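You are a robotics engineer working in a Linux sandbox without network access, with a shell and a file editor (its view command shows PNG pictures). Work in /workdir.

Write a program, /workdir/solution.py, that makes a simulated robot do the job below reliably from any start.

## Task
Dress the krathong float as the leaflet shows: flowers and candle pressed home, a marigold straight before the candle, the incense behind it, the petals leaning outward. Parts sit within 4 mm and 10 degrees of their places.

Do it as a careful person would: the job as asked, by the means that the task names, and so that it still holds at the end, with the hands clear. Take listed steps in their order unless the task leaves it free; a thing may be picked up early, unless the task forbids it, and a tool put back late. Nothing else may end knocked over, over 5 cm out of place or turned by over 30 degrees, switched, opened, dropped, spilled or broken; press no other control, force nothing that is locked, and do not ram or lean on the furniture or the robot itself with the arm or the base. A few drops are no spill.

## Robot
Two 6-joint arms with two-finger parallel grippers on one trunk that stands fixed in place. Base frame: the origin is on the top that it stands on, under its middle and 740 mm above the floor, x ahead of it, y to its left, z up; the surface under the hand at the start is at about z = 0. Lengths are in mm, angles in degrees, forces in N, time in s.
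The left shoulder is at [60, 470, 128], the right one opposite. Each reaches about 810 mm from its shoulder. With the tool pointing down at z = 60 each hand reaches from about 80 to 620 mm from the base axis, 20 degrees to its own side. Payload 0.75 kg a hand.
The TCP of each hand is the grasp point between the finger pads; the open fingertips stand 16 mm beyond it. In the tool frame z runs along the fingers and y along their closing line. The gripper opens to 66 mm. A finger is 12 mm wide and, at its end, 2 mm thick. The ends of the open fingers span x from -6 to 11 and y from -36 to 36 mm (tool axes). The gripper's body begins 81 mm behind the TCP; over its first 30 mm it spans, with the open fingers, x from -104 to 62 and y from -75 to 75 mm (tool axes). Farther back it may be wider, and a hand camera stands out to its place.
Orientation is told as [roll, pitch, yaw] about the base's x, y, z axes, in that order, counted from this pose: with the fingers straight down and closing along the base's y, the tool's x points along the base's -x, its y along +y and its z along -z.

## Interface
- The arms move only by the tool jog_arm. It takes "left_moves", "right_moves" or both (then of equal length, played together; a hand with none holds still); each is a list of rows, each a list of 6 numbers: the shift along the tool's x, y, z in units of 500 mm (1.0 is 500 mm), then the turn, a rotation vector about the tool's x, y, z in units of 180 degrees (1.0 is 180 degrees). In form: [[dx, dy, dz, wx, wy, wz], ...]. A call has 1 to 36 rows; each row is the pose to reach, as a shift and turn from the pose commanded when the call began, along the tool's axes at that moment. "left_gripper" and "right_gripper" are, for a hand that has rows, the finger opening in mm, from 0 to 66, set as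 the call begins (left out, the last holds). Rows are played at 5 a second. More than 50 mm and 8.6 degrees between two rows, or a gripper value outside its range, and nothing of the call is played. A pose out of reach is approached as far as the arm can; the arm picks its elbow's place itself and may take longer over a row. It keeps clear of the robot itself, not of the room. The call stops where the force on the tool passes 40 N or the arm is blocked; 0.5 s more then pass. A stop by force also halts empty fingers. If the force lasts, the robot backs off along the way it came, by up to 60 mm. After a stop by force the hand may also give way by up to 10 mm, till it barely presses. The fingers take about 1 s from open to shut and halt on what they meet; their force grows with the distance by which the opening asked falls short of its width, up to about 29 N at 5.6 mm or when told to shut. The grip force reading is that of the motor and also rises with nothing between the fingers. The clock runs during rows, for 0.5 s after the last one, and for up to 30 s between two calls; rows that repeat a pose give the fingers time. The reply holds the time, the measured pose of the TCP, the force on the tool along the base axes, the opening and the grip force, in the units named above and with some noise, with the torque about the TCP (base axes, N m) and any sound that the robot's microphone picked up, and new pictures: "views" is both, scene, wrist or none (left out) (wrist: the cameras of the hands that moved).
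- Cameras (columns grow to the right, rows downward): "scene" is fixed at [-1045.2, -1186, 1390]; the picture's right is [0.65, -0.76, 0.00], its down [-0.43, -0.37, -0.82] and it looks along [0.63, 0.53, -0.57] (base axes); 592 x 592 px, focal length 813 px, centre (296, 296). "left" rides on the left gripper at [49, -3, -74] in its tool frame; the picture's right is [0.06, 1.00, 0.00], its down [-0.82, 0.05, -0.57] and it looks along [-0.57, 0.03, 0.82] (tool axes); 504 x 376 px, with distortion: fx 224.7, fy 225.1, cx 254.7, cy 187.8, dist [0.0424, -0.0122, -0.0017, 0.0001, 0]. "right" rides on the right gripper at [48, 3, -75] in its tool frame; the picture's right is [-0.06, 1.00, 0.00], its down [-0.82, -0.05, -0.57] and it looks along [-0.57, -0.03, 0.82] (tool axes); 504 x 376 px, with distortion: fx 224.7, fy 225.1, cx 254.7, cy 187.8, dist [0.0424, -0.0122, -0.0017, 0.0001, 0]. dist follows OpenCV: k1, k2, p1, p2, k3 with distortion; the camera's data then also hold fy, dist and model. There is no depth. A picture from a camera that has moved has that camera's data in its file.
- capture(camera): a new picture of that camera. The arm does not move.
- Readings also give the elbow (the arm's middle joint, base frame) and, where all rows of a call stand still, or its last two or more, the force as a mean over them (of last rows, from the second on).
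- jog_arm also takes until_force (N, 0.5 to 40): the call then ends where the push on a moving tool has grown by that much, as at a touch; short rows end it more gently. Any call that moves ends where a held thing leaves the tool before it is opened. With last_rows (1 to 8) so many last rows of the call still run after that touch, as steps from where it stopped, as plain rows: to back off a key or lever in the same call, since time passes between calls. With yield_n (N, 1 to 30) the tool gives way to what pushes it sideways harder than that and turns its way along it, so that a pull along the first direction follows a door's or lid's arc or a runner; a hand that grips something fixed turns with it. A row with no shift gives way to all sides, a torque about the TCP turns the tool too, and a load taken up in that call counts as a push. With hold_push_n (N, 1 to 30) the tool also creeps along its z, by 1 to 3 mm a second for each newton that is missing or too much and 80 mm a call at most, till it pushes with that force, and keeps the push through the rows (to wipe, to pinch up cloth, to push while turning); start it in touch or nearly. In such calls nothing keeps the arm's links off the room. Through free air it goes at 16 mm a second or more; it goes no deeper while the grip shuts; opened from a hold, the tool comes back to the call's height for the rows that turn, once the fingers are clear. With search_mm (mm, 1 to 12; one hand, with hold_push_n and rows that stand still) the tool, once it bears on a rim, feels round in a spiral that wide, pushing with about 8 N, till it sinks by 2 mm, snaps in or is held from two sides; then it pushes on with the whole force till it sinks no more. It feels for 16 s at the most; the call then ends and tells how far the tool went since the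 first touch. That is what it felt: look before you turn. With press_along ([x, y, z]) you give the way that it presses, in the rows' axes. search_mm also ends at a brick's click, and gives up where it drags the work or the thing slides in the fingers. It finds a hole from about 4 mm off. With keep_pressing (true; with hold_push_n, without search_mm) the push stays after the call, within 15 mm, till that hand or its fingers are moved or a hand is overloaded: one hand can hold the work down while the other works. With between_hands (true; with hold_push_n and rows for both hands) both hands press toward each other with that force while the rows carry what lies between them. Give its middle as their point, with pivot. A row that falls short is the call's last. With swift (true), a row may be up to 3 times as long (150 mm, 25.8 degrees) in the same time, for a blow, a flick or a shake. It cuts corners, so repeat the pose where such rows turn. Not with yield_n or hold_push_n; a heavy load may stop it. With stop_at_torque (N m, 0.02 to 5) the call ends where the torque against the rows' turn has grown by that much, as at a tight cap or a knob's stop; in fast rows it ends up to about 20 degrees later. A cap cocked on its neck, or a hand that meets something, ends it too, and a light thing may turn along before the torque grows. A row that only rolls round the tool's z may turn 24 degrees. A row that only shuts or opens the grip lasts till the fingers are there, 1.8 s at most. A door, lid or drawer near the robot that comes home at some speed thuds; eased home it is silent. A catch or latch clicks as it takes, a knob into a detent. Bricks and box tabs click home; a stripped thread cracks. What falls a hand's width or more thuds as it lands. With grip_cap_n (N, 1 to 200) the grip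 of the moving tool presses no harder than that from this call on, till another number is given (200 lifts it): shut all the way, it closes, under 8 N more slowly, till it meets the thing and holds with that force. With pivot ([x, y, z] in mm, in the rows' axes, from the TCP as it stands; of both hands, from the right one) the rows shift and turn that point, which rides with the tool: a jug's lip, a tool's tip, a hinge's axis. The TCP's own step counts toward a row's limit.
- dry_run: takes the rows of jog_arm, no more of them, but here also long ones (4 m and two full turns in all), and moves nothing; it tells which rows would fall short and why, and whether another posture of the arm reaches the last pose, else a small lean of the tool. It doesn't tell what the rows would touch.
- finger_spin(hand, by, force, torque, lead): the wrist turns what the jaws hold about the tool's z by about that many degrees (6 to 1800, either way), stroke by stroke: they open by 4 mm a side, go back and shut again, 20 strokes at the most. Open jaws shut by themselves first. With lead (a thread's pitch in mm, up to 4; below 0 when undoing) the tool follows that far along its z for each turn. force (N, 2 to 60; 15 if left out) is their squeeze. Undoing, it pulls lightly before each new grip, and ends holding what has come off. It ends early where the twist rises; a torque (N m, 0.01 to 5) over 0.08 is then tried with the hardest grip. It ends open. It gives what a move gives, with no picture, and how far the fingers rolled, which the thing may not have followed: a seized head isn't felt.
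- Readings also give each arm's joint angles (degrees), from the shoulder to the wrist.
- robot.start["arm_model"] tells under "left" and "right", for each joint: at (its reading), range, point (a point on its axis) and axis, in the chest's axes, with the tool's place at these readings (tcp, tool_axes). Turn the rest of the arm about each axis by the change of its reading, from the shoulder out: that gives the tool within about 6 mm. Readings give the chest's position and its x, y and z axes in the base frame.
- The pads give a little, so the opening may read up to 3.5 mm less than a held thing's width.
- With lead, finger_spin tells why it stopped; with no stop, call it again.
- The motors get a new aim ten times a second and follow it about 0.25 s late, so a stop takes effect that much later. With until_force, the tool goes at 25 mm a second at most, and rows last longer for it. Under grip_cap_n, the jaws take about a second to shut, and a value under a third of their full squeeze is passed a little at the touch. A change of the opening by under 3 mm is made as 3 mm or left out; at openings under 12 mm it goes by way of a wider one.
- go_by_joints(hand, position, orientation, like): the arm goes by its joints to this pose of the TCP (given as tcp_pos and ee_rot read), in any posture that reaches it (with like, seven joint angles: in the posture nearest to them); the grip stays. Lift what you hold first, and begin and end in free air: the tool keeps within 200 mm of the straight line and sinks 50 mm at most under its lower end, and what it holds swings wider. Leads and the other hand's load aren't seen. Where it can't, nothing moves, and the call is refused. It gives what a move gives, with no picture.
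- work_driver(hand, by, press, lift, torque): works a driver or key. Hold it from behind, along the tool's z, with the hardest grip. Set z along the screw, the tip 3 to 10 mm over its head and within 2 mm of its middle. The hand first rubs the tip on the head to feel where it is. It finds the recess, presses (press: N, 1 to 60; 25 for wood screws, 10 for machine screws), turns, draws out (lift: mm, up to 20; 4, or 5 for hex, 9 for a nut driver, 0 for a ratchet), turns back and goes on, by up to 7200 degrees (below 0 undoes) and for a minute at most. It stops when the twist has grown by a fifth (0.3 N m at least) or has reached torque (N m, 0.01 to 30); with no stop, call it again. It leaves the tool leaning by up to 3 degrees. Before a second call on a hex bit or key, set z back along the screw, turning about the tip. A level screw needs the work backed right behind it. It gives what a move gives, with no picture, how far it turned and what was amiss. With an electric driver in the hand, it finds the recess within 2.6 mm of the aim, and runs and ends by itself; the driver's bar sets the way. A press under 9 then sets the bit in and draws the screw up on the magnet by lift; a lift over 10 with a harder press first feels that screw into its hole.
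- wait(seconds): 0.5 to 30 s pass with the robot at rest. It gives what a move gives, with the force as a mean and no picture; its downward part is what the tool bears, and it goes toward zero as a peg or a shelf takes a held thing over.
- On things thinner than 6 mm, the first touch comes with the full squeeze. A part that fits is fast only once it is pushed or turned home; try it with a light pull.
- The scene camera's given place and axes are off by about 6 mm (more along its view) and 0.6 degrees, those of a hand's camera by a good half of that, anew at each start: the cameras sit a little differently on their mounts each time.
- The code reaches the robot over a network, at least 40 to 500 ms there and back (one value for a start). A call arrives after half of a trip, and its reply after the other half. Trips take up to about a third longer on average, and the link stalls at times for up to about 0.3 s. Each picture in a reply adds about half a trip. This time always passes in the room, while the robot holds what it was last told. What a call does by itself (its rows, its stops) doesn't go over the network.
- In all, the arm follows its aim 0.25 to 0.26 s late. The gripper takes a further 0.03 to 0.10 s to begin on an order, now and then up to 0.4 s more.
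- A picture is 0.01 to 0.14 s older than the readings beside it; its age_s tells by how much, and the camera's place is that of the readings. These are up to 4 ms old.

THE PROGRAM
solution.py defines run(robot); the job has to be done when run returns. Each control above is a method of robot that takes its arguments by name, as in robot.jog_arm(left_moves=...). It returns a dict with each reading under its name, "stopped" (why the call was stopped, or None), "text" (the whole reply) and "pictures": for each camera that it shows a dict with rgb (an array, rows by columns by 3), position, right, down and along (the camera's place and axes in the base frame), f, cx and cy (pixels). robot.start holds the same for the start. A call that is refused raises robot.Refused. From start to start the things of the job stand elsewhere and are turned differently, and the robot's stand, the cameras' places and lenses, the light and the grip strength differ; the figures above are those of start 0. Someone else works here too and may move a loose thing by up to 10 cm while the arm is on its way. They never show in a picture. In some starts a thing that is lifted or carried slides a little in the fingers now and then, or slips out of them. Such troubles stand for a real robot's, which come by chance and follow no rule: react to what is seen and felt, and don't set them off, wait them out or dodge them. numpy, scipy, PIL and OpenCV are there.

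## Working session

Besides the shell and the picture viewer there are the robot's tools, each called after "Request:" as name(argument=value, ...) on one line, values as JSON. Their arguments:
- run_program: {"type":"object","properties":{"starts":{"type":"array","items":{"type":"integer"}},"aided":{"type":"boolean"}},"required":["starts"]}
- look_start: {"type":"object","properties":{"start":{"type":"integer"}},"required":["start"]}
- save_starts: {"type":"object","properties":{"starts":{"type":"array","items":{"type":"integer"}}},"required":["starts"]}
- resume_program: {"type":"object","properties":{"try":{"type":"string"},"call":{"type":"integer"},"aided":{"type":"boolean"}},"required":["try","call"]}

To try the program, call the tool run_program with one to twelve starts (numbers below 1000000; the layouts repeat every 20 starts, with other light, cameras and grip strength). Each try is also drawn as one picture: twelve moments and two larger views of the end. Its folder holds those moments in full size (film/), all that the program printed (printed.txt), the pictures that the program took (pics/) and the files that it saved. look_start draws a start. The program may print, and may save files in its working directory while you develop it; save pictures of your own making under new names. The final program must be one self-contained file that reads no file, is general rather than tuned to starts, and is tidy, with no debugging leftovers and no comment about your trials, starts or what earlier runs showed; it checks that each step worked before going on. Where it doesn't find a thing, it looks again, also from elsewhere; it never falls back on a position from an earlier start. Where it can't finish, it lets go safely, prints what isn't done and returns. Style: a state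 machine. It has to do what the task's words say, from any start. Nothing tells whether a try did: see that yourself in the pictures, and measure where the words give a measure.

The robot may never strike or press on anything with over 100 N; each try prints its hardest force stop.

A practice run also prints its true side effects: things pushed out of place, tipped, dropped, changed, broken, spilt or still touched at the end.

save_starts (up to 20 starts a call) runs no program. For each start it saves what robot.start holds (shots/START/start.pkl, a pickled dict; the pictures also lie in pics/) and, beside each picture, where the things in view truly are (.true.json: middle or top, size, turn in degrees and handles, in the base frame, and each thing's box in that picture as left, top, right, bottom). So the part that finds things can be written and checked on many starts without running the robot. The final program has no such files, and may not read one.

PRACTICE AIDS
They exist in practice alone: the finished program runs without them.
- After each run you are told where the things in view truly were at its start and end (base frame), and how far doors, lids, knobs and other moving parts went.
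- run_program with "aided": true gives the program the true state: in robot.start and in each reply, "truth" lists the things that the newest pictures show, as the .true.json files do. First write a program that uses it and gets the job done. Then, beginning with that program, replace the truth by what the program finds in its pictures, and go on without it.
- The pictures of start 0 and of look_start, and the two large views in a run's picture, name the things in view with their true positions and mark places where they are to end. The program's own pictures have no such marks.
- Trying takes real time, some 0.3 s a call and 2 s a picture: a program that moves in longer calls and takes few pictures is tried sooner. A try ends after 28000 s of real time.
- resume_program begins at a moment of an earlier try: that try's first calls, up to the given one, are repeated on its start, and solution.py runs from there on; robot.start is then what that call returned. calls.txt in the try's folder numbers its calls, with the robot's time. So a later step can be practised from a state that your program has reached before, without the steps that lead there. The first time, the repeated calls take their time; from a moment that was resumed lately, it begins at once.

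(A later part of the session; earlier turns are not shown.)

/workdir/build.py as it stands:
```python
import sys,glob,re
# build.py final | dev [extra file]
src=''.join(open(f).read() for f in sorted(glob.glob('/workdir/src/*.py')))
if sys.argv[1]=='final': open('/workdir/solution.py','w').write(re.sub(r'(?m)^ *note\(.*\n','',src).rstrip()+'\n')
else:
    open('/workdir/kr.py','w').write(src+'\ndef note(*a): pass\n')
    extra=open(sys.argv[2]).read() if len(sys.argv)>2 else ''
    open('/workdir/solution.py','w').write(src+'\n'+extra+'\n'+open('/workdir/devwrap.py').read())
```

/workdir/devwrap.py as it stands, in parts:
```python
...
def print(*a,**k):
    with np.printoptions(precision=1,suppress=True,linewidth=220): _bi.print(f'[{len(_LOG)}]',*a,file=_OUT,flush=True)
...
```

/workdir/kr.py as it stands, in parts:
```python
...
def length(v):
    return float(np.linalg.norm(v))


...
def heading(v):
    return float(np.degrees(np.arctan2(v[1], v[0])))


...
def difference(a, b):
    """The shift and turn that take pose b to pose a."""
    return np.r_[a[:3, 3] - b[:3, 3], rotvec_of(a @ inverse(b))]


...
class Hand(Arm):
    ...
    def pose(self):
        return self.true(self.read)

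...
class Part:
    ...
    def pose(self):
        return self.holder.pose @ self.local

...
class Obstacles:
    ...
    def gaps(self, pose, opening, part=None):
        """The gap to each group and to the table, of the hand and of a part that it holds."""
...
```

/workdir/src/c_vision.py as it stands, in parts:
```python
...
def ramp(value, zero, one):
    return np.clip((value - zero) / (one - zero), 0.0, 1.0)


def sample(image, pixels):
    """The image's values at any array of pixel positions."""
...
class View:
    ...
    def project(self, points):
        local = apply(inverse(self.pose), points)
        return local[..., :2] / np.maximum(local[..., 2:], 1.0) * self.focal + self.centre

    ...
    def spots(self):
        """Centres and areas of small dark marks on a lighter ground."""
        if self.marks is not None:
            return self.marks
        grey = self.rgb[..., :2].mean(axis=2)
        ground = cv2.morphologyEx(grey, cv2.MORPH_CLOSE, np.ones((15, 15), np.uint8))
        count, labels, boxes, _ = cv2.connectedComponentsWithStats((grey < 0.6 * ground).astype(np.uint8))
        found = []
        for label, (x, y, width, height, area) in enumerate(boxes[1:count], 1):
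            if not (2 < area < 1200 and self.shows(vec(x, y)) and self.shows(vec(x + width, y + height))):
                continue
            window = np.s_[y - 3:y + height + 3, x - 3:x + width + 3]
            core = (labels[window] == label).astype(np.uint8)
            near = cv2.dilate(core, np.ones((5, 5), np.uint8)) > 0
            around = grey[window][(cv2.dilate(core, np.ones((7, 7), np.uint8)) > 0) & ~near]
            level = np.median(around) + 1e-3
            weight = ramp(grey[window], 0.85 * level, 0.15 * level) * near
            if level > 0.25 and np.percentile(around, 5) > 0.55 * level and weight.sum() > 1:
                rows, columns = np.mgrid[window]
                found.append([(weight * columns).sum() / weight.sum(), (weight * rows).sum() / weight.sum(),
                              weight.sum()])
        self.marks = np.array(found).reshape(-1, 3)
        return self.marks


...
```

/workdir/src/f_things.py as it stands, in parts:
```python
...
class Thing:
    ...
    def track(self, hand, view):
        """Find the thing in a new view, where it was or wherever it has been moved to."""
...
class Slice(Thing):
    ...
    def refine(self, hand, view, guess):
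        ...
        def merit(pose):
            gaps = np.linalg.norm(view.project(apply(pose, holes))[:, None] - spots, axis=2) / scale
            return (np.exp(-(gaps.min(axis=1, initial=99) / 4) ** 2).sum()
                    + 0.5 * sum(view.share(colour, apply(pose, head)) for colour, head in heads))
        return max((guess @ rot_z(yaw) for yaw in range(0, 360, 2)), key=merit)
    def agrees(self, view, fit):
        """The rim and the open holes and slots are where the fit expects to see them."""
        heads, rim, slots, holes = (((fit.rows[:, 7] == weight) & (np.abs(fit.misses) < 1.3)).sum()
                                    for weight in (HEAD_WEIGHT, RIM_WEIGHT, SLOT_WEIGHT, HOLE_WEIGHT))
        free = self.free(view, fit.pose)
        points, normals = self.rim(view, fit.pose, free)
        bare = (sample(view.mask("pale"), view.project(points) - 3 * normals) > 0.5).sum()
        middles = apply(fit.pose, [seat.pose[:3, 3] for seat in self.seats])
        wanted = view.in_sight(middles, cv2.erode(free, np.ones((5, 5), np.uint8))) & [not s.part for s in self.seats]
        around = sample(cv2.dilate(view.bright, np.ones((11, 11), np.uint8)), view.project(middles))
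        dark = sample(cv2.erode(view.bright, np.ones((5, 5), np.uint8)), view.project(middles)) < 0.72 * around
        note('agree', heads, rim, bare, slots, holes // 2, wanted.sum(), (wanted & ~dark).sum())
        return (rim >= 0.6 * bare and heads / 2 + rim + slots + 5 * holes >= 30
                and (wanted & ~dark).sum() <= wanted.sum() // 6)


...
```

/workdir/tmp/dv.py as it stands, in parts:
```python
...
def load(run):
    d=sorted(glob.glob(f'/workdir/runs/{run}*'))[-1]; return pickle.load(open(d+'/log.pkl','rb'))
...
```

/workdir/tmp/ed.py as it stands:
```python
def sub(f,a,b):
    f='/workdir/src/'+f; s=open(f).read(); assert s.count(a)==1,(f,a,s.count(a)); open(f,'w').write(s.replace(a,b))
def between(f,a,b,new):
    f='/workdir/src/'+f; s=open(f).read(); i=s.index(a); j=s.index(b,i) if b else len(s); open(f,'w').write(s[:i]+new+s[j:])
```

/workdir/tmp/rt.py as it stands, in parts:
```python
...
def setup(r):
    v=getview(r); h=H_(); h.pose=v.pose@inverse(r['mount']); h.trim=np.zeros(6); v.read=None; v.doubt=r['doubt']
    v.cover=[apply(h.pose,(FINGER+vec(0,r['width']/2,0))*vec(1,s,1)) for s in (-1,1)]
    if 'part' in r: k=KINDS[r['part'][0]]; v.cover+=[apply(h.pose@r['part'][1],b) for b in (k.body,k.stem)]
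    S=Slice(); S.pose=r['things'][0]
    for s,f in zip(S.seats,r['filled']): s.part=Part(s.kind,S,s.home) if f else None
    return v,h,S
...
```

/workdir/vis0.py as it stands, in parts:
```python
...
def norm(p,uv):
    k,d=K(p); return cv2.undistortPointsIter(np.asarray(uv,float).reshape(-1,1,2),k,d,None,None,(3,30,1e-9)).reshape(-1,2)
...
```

View /workdir/tmp/a.jpg

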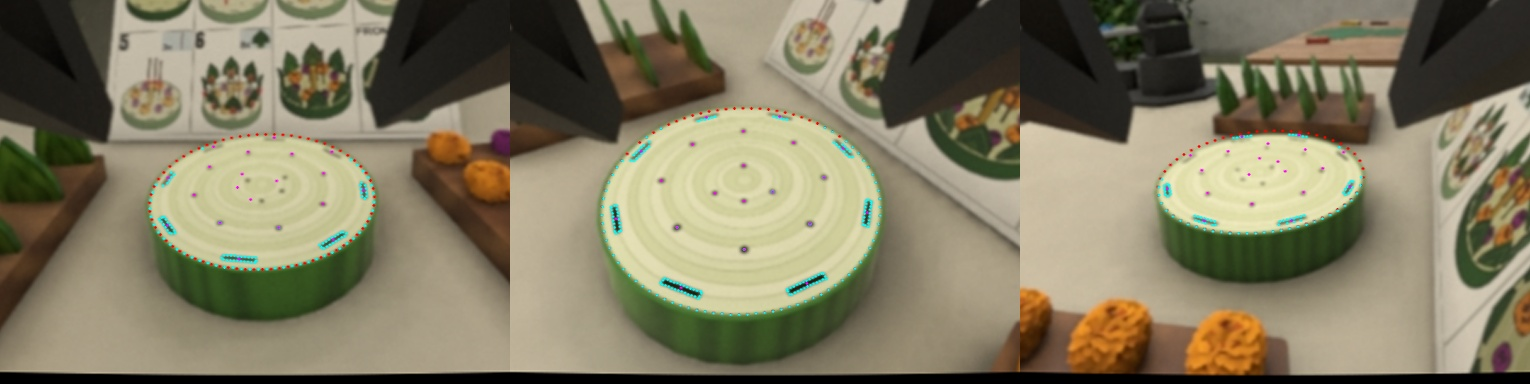

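```bash
cd /workdir/tmp && python - <<'E'
from ed import *
sub('c_vision.py','''        count, labels, boxes, _ = cv2.connectedComponentsWithStats((grey < 0.6 * ground).astype(np.uint8))
''','''        dark = (grey < 0.6 * ground).astype(np.uint8)
        faint = (grey < 0.82 * ground) & (cv2.dilate(dark, np.ones((11, 11), np.uint8)) == 0)
        count, labels, boxes, _ = cv2.connectedComponentsWithStats(dark | faint)
''')
sub('c_vision.py','''            if level > 0.25 and np.percentile(around, 5) > 0.55 * level and weight.sum() > 1:''','''            if level > 0.25 and np.percentile(around, 5) > 0.55 * level and weight.sum() > 0.08 * area:''')
sub('f_things.py','''        dark = sample(cv2.erode(view.bright, np.ones((5, 5), np.uint8)), view.project(middles)) < 0.72 * around
''','''        faintest = 0.72 + 0.18 * ramp(np.linalg.norm(middles - view.pose[:3, 3], axis=1), 150, 260)
        dark = sample(cv2.erode(view.bright, np.ones((5, 5), np.uint8)), view.project(middles)) < faintest * around
''')
sub('f_things.py','rim >= 0.6 * bare','rim >= 0.45 * bare')
sub('f_things.py','''            return (np.exp(-(gaps.min(axis=1, initial=99) / 4) ** 2).sum()
''','''            as_before = self.pose is not None and length(difference(pose, self.pose)[3:]) < 20
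            return (np.exp(-(gaps.min(axis=1, initial=99) / 4) ** 2).sum() + 0.4 * as_before
''')
E
cd .. && python build.py dev && cd tmp && cat > rc2.py <<'E'
from rt import *
for run in sys.argv[1:]:
  for d in sorted(glob.glob(f'/workdir/runs/{run}*')):
    L=pickle.load(open(d+'/log.pkl','rb')); out=[]
    for i,r in enumerate(L[:60]):
        if 'view' in r and r['tag'].startswith('look_at<calibrate') :
            v,h,S=setup(r); got=[]; kr.note=lambda *a: got.append(a)
            ok=S.track(h,v); a=[g for g in got if g[0]=='agree'][-1]
            out.append(f"{i+1}:{'ok' if ok else 'NO'} {heading(S.pose[:,0]):.0f} h{a[5]} x{a[7]}")
    print(d[-8:],' | '.join(out))
E
python rc2.py 028; awk -F'[][]' '$2>=430 && $2<=442' ../runs/028_start2/notes.txt | grep -vE "creep|probe|agree" | cut -c1-150
```

```text
_start11 9:ok -75 h12 x0 | 11:ok -74 h10 x0 | 13:ok -76 h12 x0 | 15:ok -76 h12 x0 | 30:ok -74 h12 x0 | 32:ok -75 h8 x0 | 34:ok -74 h12 x0 | 36:ok -74 h11 x0
_start12 9:ok 156 h12 x0 | 11:ok 156 h12 x0 | 13:ok 156 h12 x0 | 15:ok 156 h12 x0 | 30:ok 148 h8 x0 | 32:ok 149 h8 x0 | 34:ok 151 h3 x0 | 36:ok 150 h8 x0 | 48:ok 148 h7 x0 | 50:ok 149 h6 x0 | 52:ok 152 h4 x0 | 54:ok 149 h0 x3
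8_start2 9:ok 78 h12 x0 | 11:ok 78 h8 x0 | 13:ok 78 h9 x0 | 15:ok 78 h9 x0 | 30:ok 79 h8 x0 | 32:ok 78 h9 x0 | 34:ok 79 h8 x0 | 36:ok 79 h9 x0
8_start4 9:ok -8 h8 x0 | 11:ok -7 h6 x0 | 13:ok -8 h9 x0 | 15:ok -8 h9 x0 | 30:ok -4 h12 x0 | 32:ok -6 h3 x1 | 34:ok -7 h11 x0 | 36:ok -6 h12 x0
8_start7 9:ok 166 h12 x0 | 11:ok 166 h12 x0 | 13:ok 166 h12 x0 | 15:ok 166 h12 x0 | 30:ok 168 h10 x0 | 32:ok 168 h10 x0 | 34:ok 168 h9 x0 | 36:ok 168 h11 x0
8_start8 9:ok -171 h12 x0 | 11:ok -171 h12 x0 | 13:ok -172 h12 x0 | 15:ok -172 h12 x0 | 30:ok -174 h10 x0 | 32:ok -172 h11 x0 | 34:ok -171 h10 x0 | 36:ok -172 h12 x0
[431] == inspect
[432] slice [213.5  81.9] 68.5 trim [-0.3 -0.2  0.2] n 289 doubt [0.69, 0.8, 0.54, 0.26, 0.22, 0.35]
[432] after True 0.56
[432] == choose
[432] == pick
[432] petal pick cost 0.0 [278.8 228.1   8. ] [ -54.7   -5.2  129.5   12.6   46.3 -140.7] 61.18
[434] petal rack [257.9 280.8] -11.5 trim [ 1.2 -0.6  0.7] n 171 doubt [0.59, 0.53, 0.37, 0.26, 0.23, 0.17]
[434] moved [-0.5  2.6  0.   0.  -0.   0.5] shown 1.0
[437] width 4.6 [ 0.1  0.8 -0.4  2.4  0.3 -0.6]
[438] == carry
[438] place cost 0.0 seat 15 [-81.5  28.2  75.4   7.   84.5 141.1]
[438] TROUBLE there is no clear way for the left hand
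[438] == recover
[442] slice [212.1  79.3] 68.5 trim [ 0.2  0.3 -0.1] n 342 doubt [1.37, 1.31, 0.85, 0.45, 0.41, 0.3]
[442] == carry
[442] place cost 0.03 seat 15 [-81.8  28.7  74.6   7.   84.9 140.9]
```

```bash
cd /workdir && wc -l src/*.py && cat src/a_geom.py src/b_arm.py
```

```text
  105 src/a_geom.py
  145 src/b_arm.py
  262 src/c_vision.py
  139 src/d_hand.py
  183 src/e_parts.py
  231 src/f_things.py
  232 src/g_plan.py
  364 src/h_job.py
 1661 total
"""Dress a krathong float with two arms, guided by the hand cameras."""
import copy
from dataclasses import dataclass

import cv2
import numpy as np
from scipy.optimize import least_squares
from scipy.spatial.transform import Rotation

# ---------------------------------------------------------------- geometry
# Lengths are in mm and angles in degrees. A pose is a 4 x 4 matrix.

UP = np.array([0.0, 0.0, 1.0])


def vec(*values):
    return np.array(values, float)


def length(v):
    return float(np.linalg.norm(v))


def unit(v):
    return np.asarray(v, float) / max(length(v), 1e-9)


def wrap(angle):
    return (angle + 180.0) % 360.0 - 180.0


def heading(v):
    return float(np.degrees(np.arctan2(v[1], v[0])))


def shift(x, y=None, z=None):
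    pose = np.eye(4)
    pose[:3, 3] = x if y is None else (x, y, z)
    return pose


def _turn(i, j, angle):
    c, s = np.cos(np.radians(angle)), np.sin(np.radians(angle))
    pose = np.eye(4)
    pose[i, i], pose[i, j], pose[j, i], pose[j, j] = c, -s, s, c
    return pose


def rot_x(angle):
    return _turn(1, 2, angle)


def rot_y(angle):
    return _turn(2, 0, angle)


def rot_z(angle):
    return _turn(0, 1, angle)


def rot(rotvec):
    pose = np.eye(4)
    pose[:3, :3] = cv2.Rodrigues(np.radians(np.asarray(rotvec, float)))[0]
    return pose


def rotvec_of(pose):
    return Rotation.from_matrix(pose[:3, :3]).as_rotvec(degrees=True)


def inverse(pose):
    out = np.eye(4)
    out[:3, :3] = pose[:3, :3].T
    out[:3, 3] = -pose[:3, :3].T @ pose[:3, 3]
    return out


def apply(pose, points):
    return np.asarray(points, float) @ pose[:3, :3].T + pose[:3, 3]


def nudge(pose, change, about=None):
    """The pose shifted by change[:3] and turned by change[3:], both along the outer axes."""
    about = pose[:3, 3] if about is None else about
    return shift(about + change[:3]) @ rot(change[3:]) @ shift(-about) @ pose


def difference(a, b):
    """The shift and turn that take pose b to pose a."""
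    return np.r_[a[:3, 3] - b[:3, 3], rotvec_of(a @ inverse(b))]


def raised(pose, height):
    return shift(0, 0, height) @ pose


def flat(x, y, yaw):
    return shift(x, y, 0.0) @ rot_z(yaw)


def hand_pose(position, yaw, lean=0.0):
    """Fingers down with the camera looking toward yaw, leaning forward by lean."""
    return shift(position) @ rot_z(yaw) @ rot_y(180.0 - lean)


# ---------------------------------------------------------------- the arms

UPPER_ARM, FOREARM, HAND = vec(60.0, 0.0, 300.0), 300.0, 199.7
JOINT_LOW = vec(-170, -98, 24, -165, -100, -168)
JOINT_HIGH = vec(170, 66, 160, 165, 121, 168)
STIFFNESS = np.radians(vec(43, 265, 227, 10.4, 37, 10.4))      # N m per degree
PLAY = vec(0.22, 0.7, 0.45, 0.05, 0.05, 0.35)                  # half the friction band, degrees


class Trouble(Exception):
    """A step did not work out; the text says how."""


class Arm:
    """One arm. Its poses are as the motors read them; see Hand for true ones."""

    def __init__(self, robot, side):
        self.robot, self.side = robot, side
        self.signs = vec(-1, 1, 1, -1, 1, -1) if side == "left" else np.ones(6)
        self.shoulder = robot.start["chest position"] + vec(*robot.start["arm_model"][side]["point"][1])
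        self.take(robot.start)
        self.command = self.read.copy()
        self.snapped = False
        self.sag = np.zeros(6)      # what the aim of each joint has to add for it to get there
        self.load = np.zeros(6)     # where each joint's aim lies in its friction band, -1 to 1
        self.lags = []              # by how much the joints trailed their aims after each step of a creep

    def take(self, reply):
        def reading(name):
            return np.array(reply[f"{self.side}_{name}"], float)
        roll, pitch, yaw = reading("ee_rot")
        self.read = shift(reading("tcp_pos")) @ rot_z(yaw) @ rot_y(pitch) @ rot_x(roll) @ rot_y(180)
        self.joints = reading("joint angles")[[0, 1, 3, 4, 5, 6]] * self.signs
        self.force = reading("contact_force")
        self.width = float(reading("width"))
        self.reply = reply

    def frames(self, q):
        waist = shift(self.shoulder) @ rot_z(q[0])
        upper = waist @ rot_y(q[1])
        elbow = upper @ shift(UPPER_ARM) @ rot_y(q[2])
        roll = elbow @ shift(0, 0, FOREARM) @ rot_z(q[3])
        wrist = roll @ rot_y(q[4])
        return waist, upper, elbow, roll, wrist, wrist @ shift(0, 0, HAND) @ rot_z(q[5])

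    def forward(self, q):
        return self.frames(q)[-1]

    def solve(self, pose):
        """Joint angles for a pose, elbow up; the arm stretches toward one that is too far."""
        wrist = pose[:3, 3] - HAND * pose[:3, 2] - self.shoulder
        upper, offset = length(UPPER_ARM), np.arctan2(UPPER_ARM[0], UPPER_ARM[2])
        bend = np.arccos(np.clip((wrist @ wrist - upper ** 2 - FOREARM ** 2) / (2 * upper * FOREARM), -1, 1))
        lift = np.arctan2(length(wrist[:2]), wrist[2]) - np.arctan2(FOREARM * np.sin(bend),
                                                                    upper + FOREARM * np.cos(bend))
        q = [heading(wrist), np.degrees(lift - offset), np.degrees(bend + offset)]
        m = (rot_y(-q[1] - q[2]) @ rot_z(-q[0]) @ pose)[:3, :3]
        return np.r_[q, np.degrees([np.arctan2(m[1, 2], m[0, 2]), np.arccos(np.clip(m[2, 2], -1, 1)),
                                    np.arctan2(m[2, 1], -m[2, 0])])]

    def margin(self, pose):
        """Degrees by which the pose stays inside the joints' useful ranges."""
        q = self.solve(pose)
        return float(min((q - JOINT_LOW).min(), (JOINT_HIGH - q).min(), q[4] - 15.0))

    def send(self, poses, grip=None, **options):
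        """Play commanded poses as rows and keep track of the command and the joints' friction."""
        before, aim_before, self.lags = self.joints, self.solve(self.command), []
        steps = [inverse(self.command) @ pose for pose in poses]
        options[f"{self.side}_moves"] = [np.r_[s[:3, 3] / 500, rotvec_of(s) / 180].tolist() for s in steps]
        if grip is not None:
            options[f"{self.side}_gripper"] = float(grip)
        self.take(self.robot.jog_arm(**options))
        self.snapped |= "snap" in self.reply["text"]
        if self.reply["stopped"] or "out of reach" in self.reply["text"]:
            self.command, self.load = self.read.copy(), np.zeros(6)
            raise Trouble(f"the {self.side} arm stopped: {self.reply['stopped'] or 'out of reach'}")
        self.command = poses[-1]
        slip = self.solve(self.command) - aim_before - (self.joints - before)
        self.load = np.clip(self.load + slip / PLAY, -1, 1)

    def play(self, aims, **options):
        """Command these joint angles in turn, in rows and calls of a size that the robot takes."""
        poses, last = [], self.command
        for goal in map(self.forward, aims):
            change = difference(goal, last)
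            count = int(max(length(change[:3]) / 48, length(change[3:]) / 8.4)) + 1
            poses += [nudge(last, change * k / count) for k in range(1, count + 1)]
            last = goal
        while poses:
            count = 1
            while count < min(len(poses), 36) and length(difference(poses[count], self.command)[3:]) < 165:
                count += 1
            self.send(poses[:count], **options)
            poses = poses[count:]

    def follow(self, path, touching=False, **options):
        """Pass through read poses, with each joint's aim led across its friction band."""
        q, load, aims = self.solve(self.read), self.load, []
        if not touching:
            self.sag = self.solve(self.command) - q - load * PLAY
        load = load * (np.abs([self.solve(pose) - q for pose in path]).max(axis=0) > 0.01)
        for pose in path:
            step = self.solve(pose) - q
            q, load = q + step, np.where(np.abs(step) > 0.05, np.sign(step), load)
            aims.append(q + self.sag + load * PLAY)
        self.play(aims, **options)
        self.load = load

    def bear(self, path, point, force, bias=0.0):
        """Pass through read poses while a point of the tool pushes with this force."""
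        aims = []
        for pose in path:
            q = self.solve(pose)
            torques = [np.cross(apply(pose, point) - frame[:3, 3], force) @ frame[:3, axis] / 1000
                       for frame, axis in zip(self.frames(q), (2, 1, 1, 2, 1, 2))]
            aims.append(q + self.sag + torques / STIFFNESS + np.sign(torques) * PLAY * (0, 1, 0, 0, 0, 0) + bias)
        self.play(aims)
        self.load = np.zeros(6)

    def lean_on(self, depth):
        """Aim the shoulder lower by about this much, to tell a joint that sticks from a touch."""
        reach = length((self.read[:3, 3] - self.shoulder)[:2])
        self.play([self.solve(self.command) + vec(0, np.degrees(depth / reach), 0, 0, 0, 0)] * 2)

    def relax(self):
        """Stop pushing and stay in place."""
        self.bear([self.read] * 2, np.zeros(3), np.zeros(3))

    def grip(self, opening, **options):
        self.send([self.command] * 2, grip=opening, **options)

    def straight(self, start, goal, step):
        """Poses on a straight line; the hand turns the way that its joints allow."""
        q0, q1 = self.solve(start), self.solve(goal)
        turn = max(length(difference(goal, start)[3:]), abs(q1[5] - q0[5] - q1[0] + q0[0]))
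        count = int(max(length(goal[:3, 3] - start[:3, 3]) / step, turn / 7.0)) + 1
        path = []
        for t in np.arange(1, count + 1) / count:
            pose = nudge(start, difference(goal, start) * t) if turn < 20 else self.forward(q0 + (q1 - q0) * t)
            pose[:3, 3] = start[:3, 3] * (1 - t) + goal[:3, 3] * t
            path.append(pose)
        return path
```

```bash
cd /workdir && cat src/h_job.py
```

```text
# ---------------------------------------------------------------- the job

PARKED = {"left": hand_pose(vec(240, 420, 260), -15), "right": hand_pose(vec(240, -410, 260), 15)}
OVERVIEW = {"left": ((330, 330), (330, 60)), "right": ((330, -300), (330, -130), (300, 40))}
FINGERTIPS = vec(2, 0, 16)
PATIENCE = 90           # steps that one part may take; a trouble counts as eight


class Job:
    """The state machine. Each state does one step, checks it and returns the next state."""

    def __init__(self, robot):
        self.robot, self.bench = robot, Bench()
        self.slice = self.bench.slice
        self.hands = {side: Hand(robot, side) for side in ("left", "right")}
        self.hand = self.hands["right"]
        self.kind = self.seat = self.home = self.line = None
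        self.misses = self.effort = self.drags = 0
        self.surveyed = []

    def run(self):
        state = self.survey
        while state:
            self.effort += 1
            if self.effort > PATIENCE:
                state = self.give_up
            note('==', state.__name__)
            try:
                state = state()
            except (Trouble, self.robot.Refused) as trouble:
                note('TROUBLE', trouble)
                self.effort += 8
                state = None if state == self.give_up else self.recover
        self.report()

    def report(self):
        for kind in KINDS:
            count = sum(seat.kind == kind and not seat.part for seat in self.slice.seats)
            if count:
                print(f"Not done: {count} x {kind} not set in the slice.")

    # Moves and looks that the states share.

    def use(self, side):
        """Make this the working hand, with the other one out of its way."""
        if self.hand.side != side:
            self.travel(PARKED[self.hand.side])
            self.hand = self.hands[side]
        return self.hand

    def travel(self, pose, **options):
        self.hand.follow(route(self.hand, pose, self.bench.obstacles()), **options)

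    def look_at(self, target, height, turn=0, lean=5):
        self.travel(viewpoint(self.hand, target, height, turn, lean, self.bench.obstacles()))
        return self.hand.look()

    def overview(self):
        return [self.look_at(vec(x, y, 20), 250) for x, y in OVERVIEW[self.hand.side]]

    def find(self, thing, views=None):
        """Look for a thing where it was, then wherever an overview suggests."""
        def places():
            if thing.pose is not None:
                yield thing.pose
            yield from thing.candidates(views or self.overview())
        for place in places():
            for height, turn, lean in ((215, 0, 10), (200, -40, 20), (200, 40, 20)):
                if thing.track(self.hand, self.look_at(apply(place, thing.top * UP), height, turn, lean)):
                    return
        raise Trouble(f"the {thing.name} is nowhere to be seen")

    def calibrate(self):
        """Learn the working hand's errors from views of the slice; return an overview."""
        hand = self.hand
        views = self.overview()
        hand.white = table_colour(views)
        for view in views:
            view.paint(hand.white)
        self.find(self.slice, views)
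        sights = []
        for height, turn, lean in ((175, -55, 15), (175, 0, 28), (175, 55, 15), (165, 15, 0)):
            view = self.look_at(apply(self.slice.pose, SLICE_TOP * UP), height, turn, lean)
            if self.slice.track(hand, view):
                sights.append(view)
        if len(sights) < 3:
            raise Trouble("the slice shows too poorly to go by")
        hand.find_fingers(views + sights)
        hand.calibrate(sights)
        note('offsets', hand.offsets, 'mount', difference(hand.mount, hand.stated_mount)[:3])
        self.find(self.slice)
        for view in views:
            view.pose = hand.model(view.read, hand.offsets) @ hand.mount
        return views

    def over_seat(self, height):
        """The hand's pose with the held part's point this high over the mouth of its seat."""
        return raised(self.slice.pose @ self.home @ inverse(self.hand.part.local), self.kind.depth + height)

    def mouth(self):
        return (self.slice.pose @ self.seat.pose)[:3, 3]

    def offset(self):
        """Where the held part's point is, counted from the mouth of its seat."""
        return self.hand.part.pose[:3, 3] - self.mouth()

    def backdrop(self, pose):
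        """From 0 to 1, how plain the slice is behind the held part's point, seen with the hand in this pose."""
        hand = self.hand
        if not self.kind.pin:
            return 1.0
        eye, pin = (pose @ hand.mount)[:3, 3], apply(pose @ hand.part.local, np.outer((-3, 0, 3, 6), UP))
        behind = eye + (pin - eye) * (eye[2] - SLICE_TOP) / (eye[2] - pin[:, 2:])
        holes = apply(self.slice.pose, [seat.pose[:3, 3] for seat in self.slice.seats])
        return min(ramp(np.linalg.norm(holes[:, None] - behind, axis=2).min(), 3.5, 6.5),
                   1 - self.bench.obstacles().hidden(eye, behind[1]))

    def sight(self):
        """Find the slice in a new view, and the held part too where its point shows well."""
        hand = self.hand
        view = hand.look()
        if not hand.holds():
            raise Trouble(f"the {self.kind.name} has slipped out")
        if not self.slice.track(hand, view):
            raise Trouble("the slice is not where it was")
        if self.backdrop(hand.pose) > 0.5 and self.offset()[2] > 1:
            hand.part.track_in_hand(view)
        note('off', self.offset(), 'turn', difference(hand.part.pose, self.slice.pose @ self.home)[3:])

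    # The states.

    def survey(self):
        """Let each hand learn its errors and find the slice and its racks."""
        for side in ("left", "right"):
            if side not in self.surveyed:
                self.use(side)
                views = self.calibrate()
                for rack in self.bench.racks:
                    if rack.parts[0].kind.side == side:
                        self.find(rack, views)
                self.surveyed.append(side)
        self.effort = 0
        return self.choose

    def choose(self):
        """Take up the next kind of part in the leaflet's order."""
        wanted = {seat.kind for seat in self.slice.seats if not seat.part}
        self.kind = next((kind for kind in KINDS.values() if kind.name in wanted), None)
        if self.kind is None:
            return self.finish
        if self.hand.side != self.kind.side:
            self.use(self.kind.side)
            self.find(self.slice)
            self.drags = 0
        if length((self.slice.pose[:3, 3] - self.hand.shoulder)[:2]) > REACH_LIMITS[self.hand.side]:
            if length(self.bench.station(self.hand) - self.slice.pose[:3, 3]) > 25 + 15 * self.drags:
                return self.draw_slice
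        return self.pick

    def draw_slice(self):
        """Press the fingertips on the slice and draw it nearer."""
        hand = self.hand
        station = self.bench.station(hand)
        cost, grip = self.bench.plan_drag(hand, station - self.slice.pose[:3, 3])
        note('station', station, 'cost', cost)
        if cost >= BLOCKED:
            return self.pick
        self.travel(raised(self.slice.pose @ grip, 45), grip=12)
        before = self.slice.pose
        if not self.slice.track(hand, hand.look()):
            raise Trouble("the slice is not where it was")
        if length(difference(self.slice.pose, before)) > 15:
            return self.choose
        self.drags += 1
        hand.go(raised(self.slice.pose @ grip, -3), 8)
        start, way = hand.read, station - self.slice.pose[:3, 3]
        hand.bear([start] * 2, FINGERTIPS, -20 * UP)
        hand.bear(hand.straight(start, shift(way) @ start, 8), FINGERTIPS, 3 * unit(way) - 20 * UP)
        hand.relax()
        self.slice.pose = shift(way) @ self.slice.pose
        hand.go(raised(hand.pose, 45))
        self.find(self.slice)
        return self.choose

    def pick(self):
        """Take the easiest part of the kind out of its rack."""
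        hand, kind = self.hand, self.kind
        parts = [part for part in self.bench.parts if part.kind is kind and part.holder in self.bench.racks]
        if not parts:
            return self.give_up
        cost, part, grip = self.bench.plan_pick(hand, parts)
        note(kind.name, 'pick cost', round(cost, 2), part.pose[:3, 3], hand.solve(part.pose @ grip), grip[2, 3])
        if cost >= BLOCKED:
            raise Trouble(f"no {kind.name} can be reached")
        self.travel(part.backed(part.pose @ grip, APPROACH), grip=max(kind.opening, WIDE))
        before, view = part.pose, hand.look()
        if not part.holder.track(hand, view):
            note('rack not tracked')
            self.find(part.holder)
            return self.pick
        note('moved', difference(part.pose, before), 'shown', part.shown(view))
        if length(difference(part.pose, before)) > 12:
            return self.pick
        if part.shown(view) < 0.1:
            note('MISSING')
            part.holder = None
            return self.choose
        goal = part.pose @ grip
        if length((part.backed(goal, APPROACH) - hand.pose)[:2, 3]) > 4:
            hand.go(part.backed(goal, APPROACH - 12), 10)
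        hand.go(part.backed(goal, 10), 10)
        hand.creep(np.zeros(3), goal[:3, 3])
        if length(hand.pose[:3, 3] - goal[:3, 3]) > 5:
            raise Trouble(f"the fingers do not get round the {kind.name}")
        hand.grip(kind.shut, grip_cap_n=kind.squeeze)
        note('width', hand.width, difference(hand.pose, goal))
        if not kind.widths[0] < hand.width < kind.widths[1]:
            raise Trouble(f"the {kind.name} is not in the fingers")
        hand.part, hand.snapped, self.misses = part.taken_by(hand, grip[:3, 3]), False, 0
        hand.go(raised(hand.pose, kind.depth + 15), 7)
        return self.carry

    def carry(self):
        """Bring the part over its seat."""
        hand, part = self.hand, self.hand.part
        cost, self.seat, self.home = self.bench.plan_place(hand, part, part.local,
                                                           self.bench.open_seats(hand, self.kind))
        note('place cost', round(cost, 2), 'seat', self.slice.seats.index(self.seat), hand.solve(self.over_seat(0)))
        if cost >= BLOCKED:
            raise Trouble(f"no seat for the {self.kind.name} can be reached")
        self.travel(max((self.over_seat(height) for height in (32, 38, 26, 45)), key=self.backdrop))
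        before = self.slice.pose
        self.sight()
        return self.carry if length(difference(self.slice.pose, before)) > 12 else self.align

    def align(self):
        """Come down on the seat in steps, looking each time."""
        hand, part = self.hand, self.hand.part
        hand.go(self.over_seat(16), 6)
        self.sight()
        hand.creep(part.local[:3, 3], self.mouth() + 9 * UP)
        if self.offset()[2] > 6.5:
            hand.creep(part.local[:3, 3], self.mouth() + 4.5 * UP)
        self.sight()
        return self.enter

    def enter(self):
        """Put the point into the mouth, so lightly that a miss does no harm; after misses, aim around it."""
        hand, point = self.hand, self.hand.part.local[:3, 3]
        aim = self.mouth() + apply(rot_z(137 * self.misses), vec(0.55 * max(self.misses - 1, 0) ** 0.7, 0, 0))
        hand.creep(point, aim - 3.5 * UP)
        for count in range(4):
            note('probe', self.offset(), hand.force)
            if self.offset()[2] < -3.5 or count and hand.force[2] > 4:
                break
            hand.lean_on(2.5)
        note('entered', self.offset(), hand.force)
        return self.sink if self.offset()[2] < -2.8 else self.back_off

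    def back_off(self):
        """The point stands on the slice: learn from that how far it reaches, and lift it."""
        hand, part = self.hand, self.hand.part
        note('BLOCKED')
        height = self.offset()[2]
        error = height - np.clip(height, -1.5, 0.5)
        part.local = part.gripped = inverse(hand.pose) @ raised(part.pose, -error)
        hand.relax()
        hand.go(raised(hand.pose, 26 - min(height, 0)), 6, touching=True)
        self.misses += 1
        if self.misses % 3 == 0:
            return self.carry
        if self.kind.pin:
            self.sight()
        return self.align

    def sink(self):
        """Lower the part to the bottom of its seat; the hand has to follow its aim."""
        hand, kind = self.hand, self.kind
        self.line = hand.read
        for depth in (11, kind.depth + 1):
            hand.go(raised(hand.pose, -depth - self.offset()[2]), 4, touching=True)
            note('sunk', self.offset()[2], hand.force, hand.width)
            if self.offset()[2] > (-6 if depth < kind.depth else -10) and not hand.snapped:
                return self.back_off
        return self.press

    def press(self):
        """Push the part home; one that snaps in is pushed harder until it is heard to."""
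        hand, kind, bias = self.hand, self.kind, np.zeros(6)
        for force in range(7, 36 if kind.snaps else 12, 4):
            if hand.snapped or not kind.snaps and self.offset()[2] < 1.5 - kind.depth:
                break
            upright = raised(self.line, hand.read[2, 3] - self.line[2, 3])
            bias[3:] += 0.6 * (hand.solve(upright) - hand.solve(hand.read))[3:] * (force > 7)
            hand.bear([upright] * 2, hand.part.local[:3, 3], -force * UP, bias)
            note('press', force, difference(hand.read, self.line), hand.force, hand.snapped)
        return self.release

    def release(self):
        hand, part = self.hand, self.hand.part
        hand.relax()
        hand.grip(self.kind.opening)
        hand.part, part.holder, part.local, self.seat.part = None, self.slice, self.home, part
        hand.go(part.backed(hand.pose, 45), 10)
        return self.inspect

    def inspect(self):
        """See that the part stands in its seat."""
        hand, part = self.hand, self.seat.part
        view = hand.look()
        note('after', self.slice.track(hand, view), part.shown(view))
        if self.kind.snaps and not hand.snapped:
            return self.push_down
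        self.effort = 0
        return self.choose

    def push_down(self):
        """Press a part that has not snapped in home from above, with the shut fingertips."""
        hand, part = self.hand, self.seat.part
        cost, grip = self.bench.plan_push(hand, part)
        note('PUSH', cost)
        self.travel(raised(part.pose @ grip, 25), grip=4)
        self.slice.track(hand, hand.look())
        hand.go(raised(part.pose @ grip, 10), 6)
        hand.creep(FINGERTIPS, apply(part.pose @ grip, FINGERTIPS) - UP)
        line, bias = hand.read, np.zeros(6)
        for force in range(7, 36, 4):
            if hand.snapped:
                break
            upright = raised(line, hand.read[2, 3] - line[2, 3])
            bias[3:] += 0.6 * (hand.solve(upright) - hand.solve(hand.read))[3:] * (force > 7)
            hand.bear([upright] * 2, FINGERTIPS, -force * UP, bias)
            note('push', force, difference(hand.read, line), hand.force, hand.snapped)
        hand.relax()
        hand.go(raised(hand.pose, 45), 10, grip=12)
        return self.inspect

    def recover(self):
        """After a trouble: stop pushing, come up and get one's bearings again."""
        hand = self.hand
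        hand.relax()
        if hand.holds() and hand.snapped:
            return self.release
        if hand.part and not hand.holds():
            note('LOST', hand.part.pose[:3, 3])
            hand.part.holder, hand.part = None, None
        if not hand.part and self.kind and hand.width < self.kind.opening - 3:
            hand.grip(self.kind.opening)
        if hand.pose[2, 3] < 200:
            hand.go(within_reach(hand, raised(hand.pose, 45)), 10, touching=True)
        if len(self.surveyed) < 2:
            return self.survey
        self.find(self.slice)
        return self.carry if hand.part else self.choose

    def give_up(self):
        return self.finish()

    def finish(self):
        self.travel(PARKED[self.hand.side])


def run(robot):
    Job(robot).run()
```

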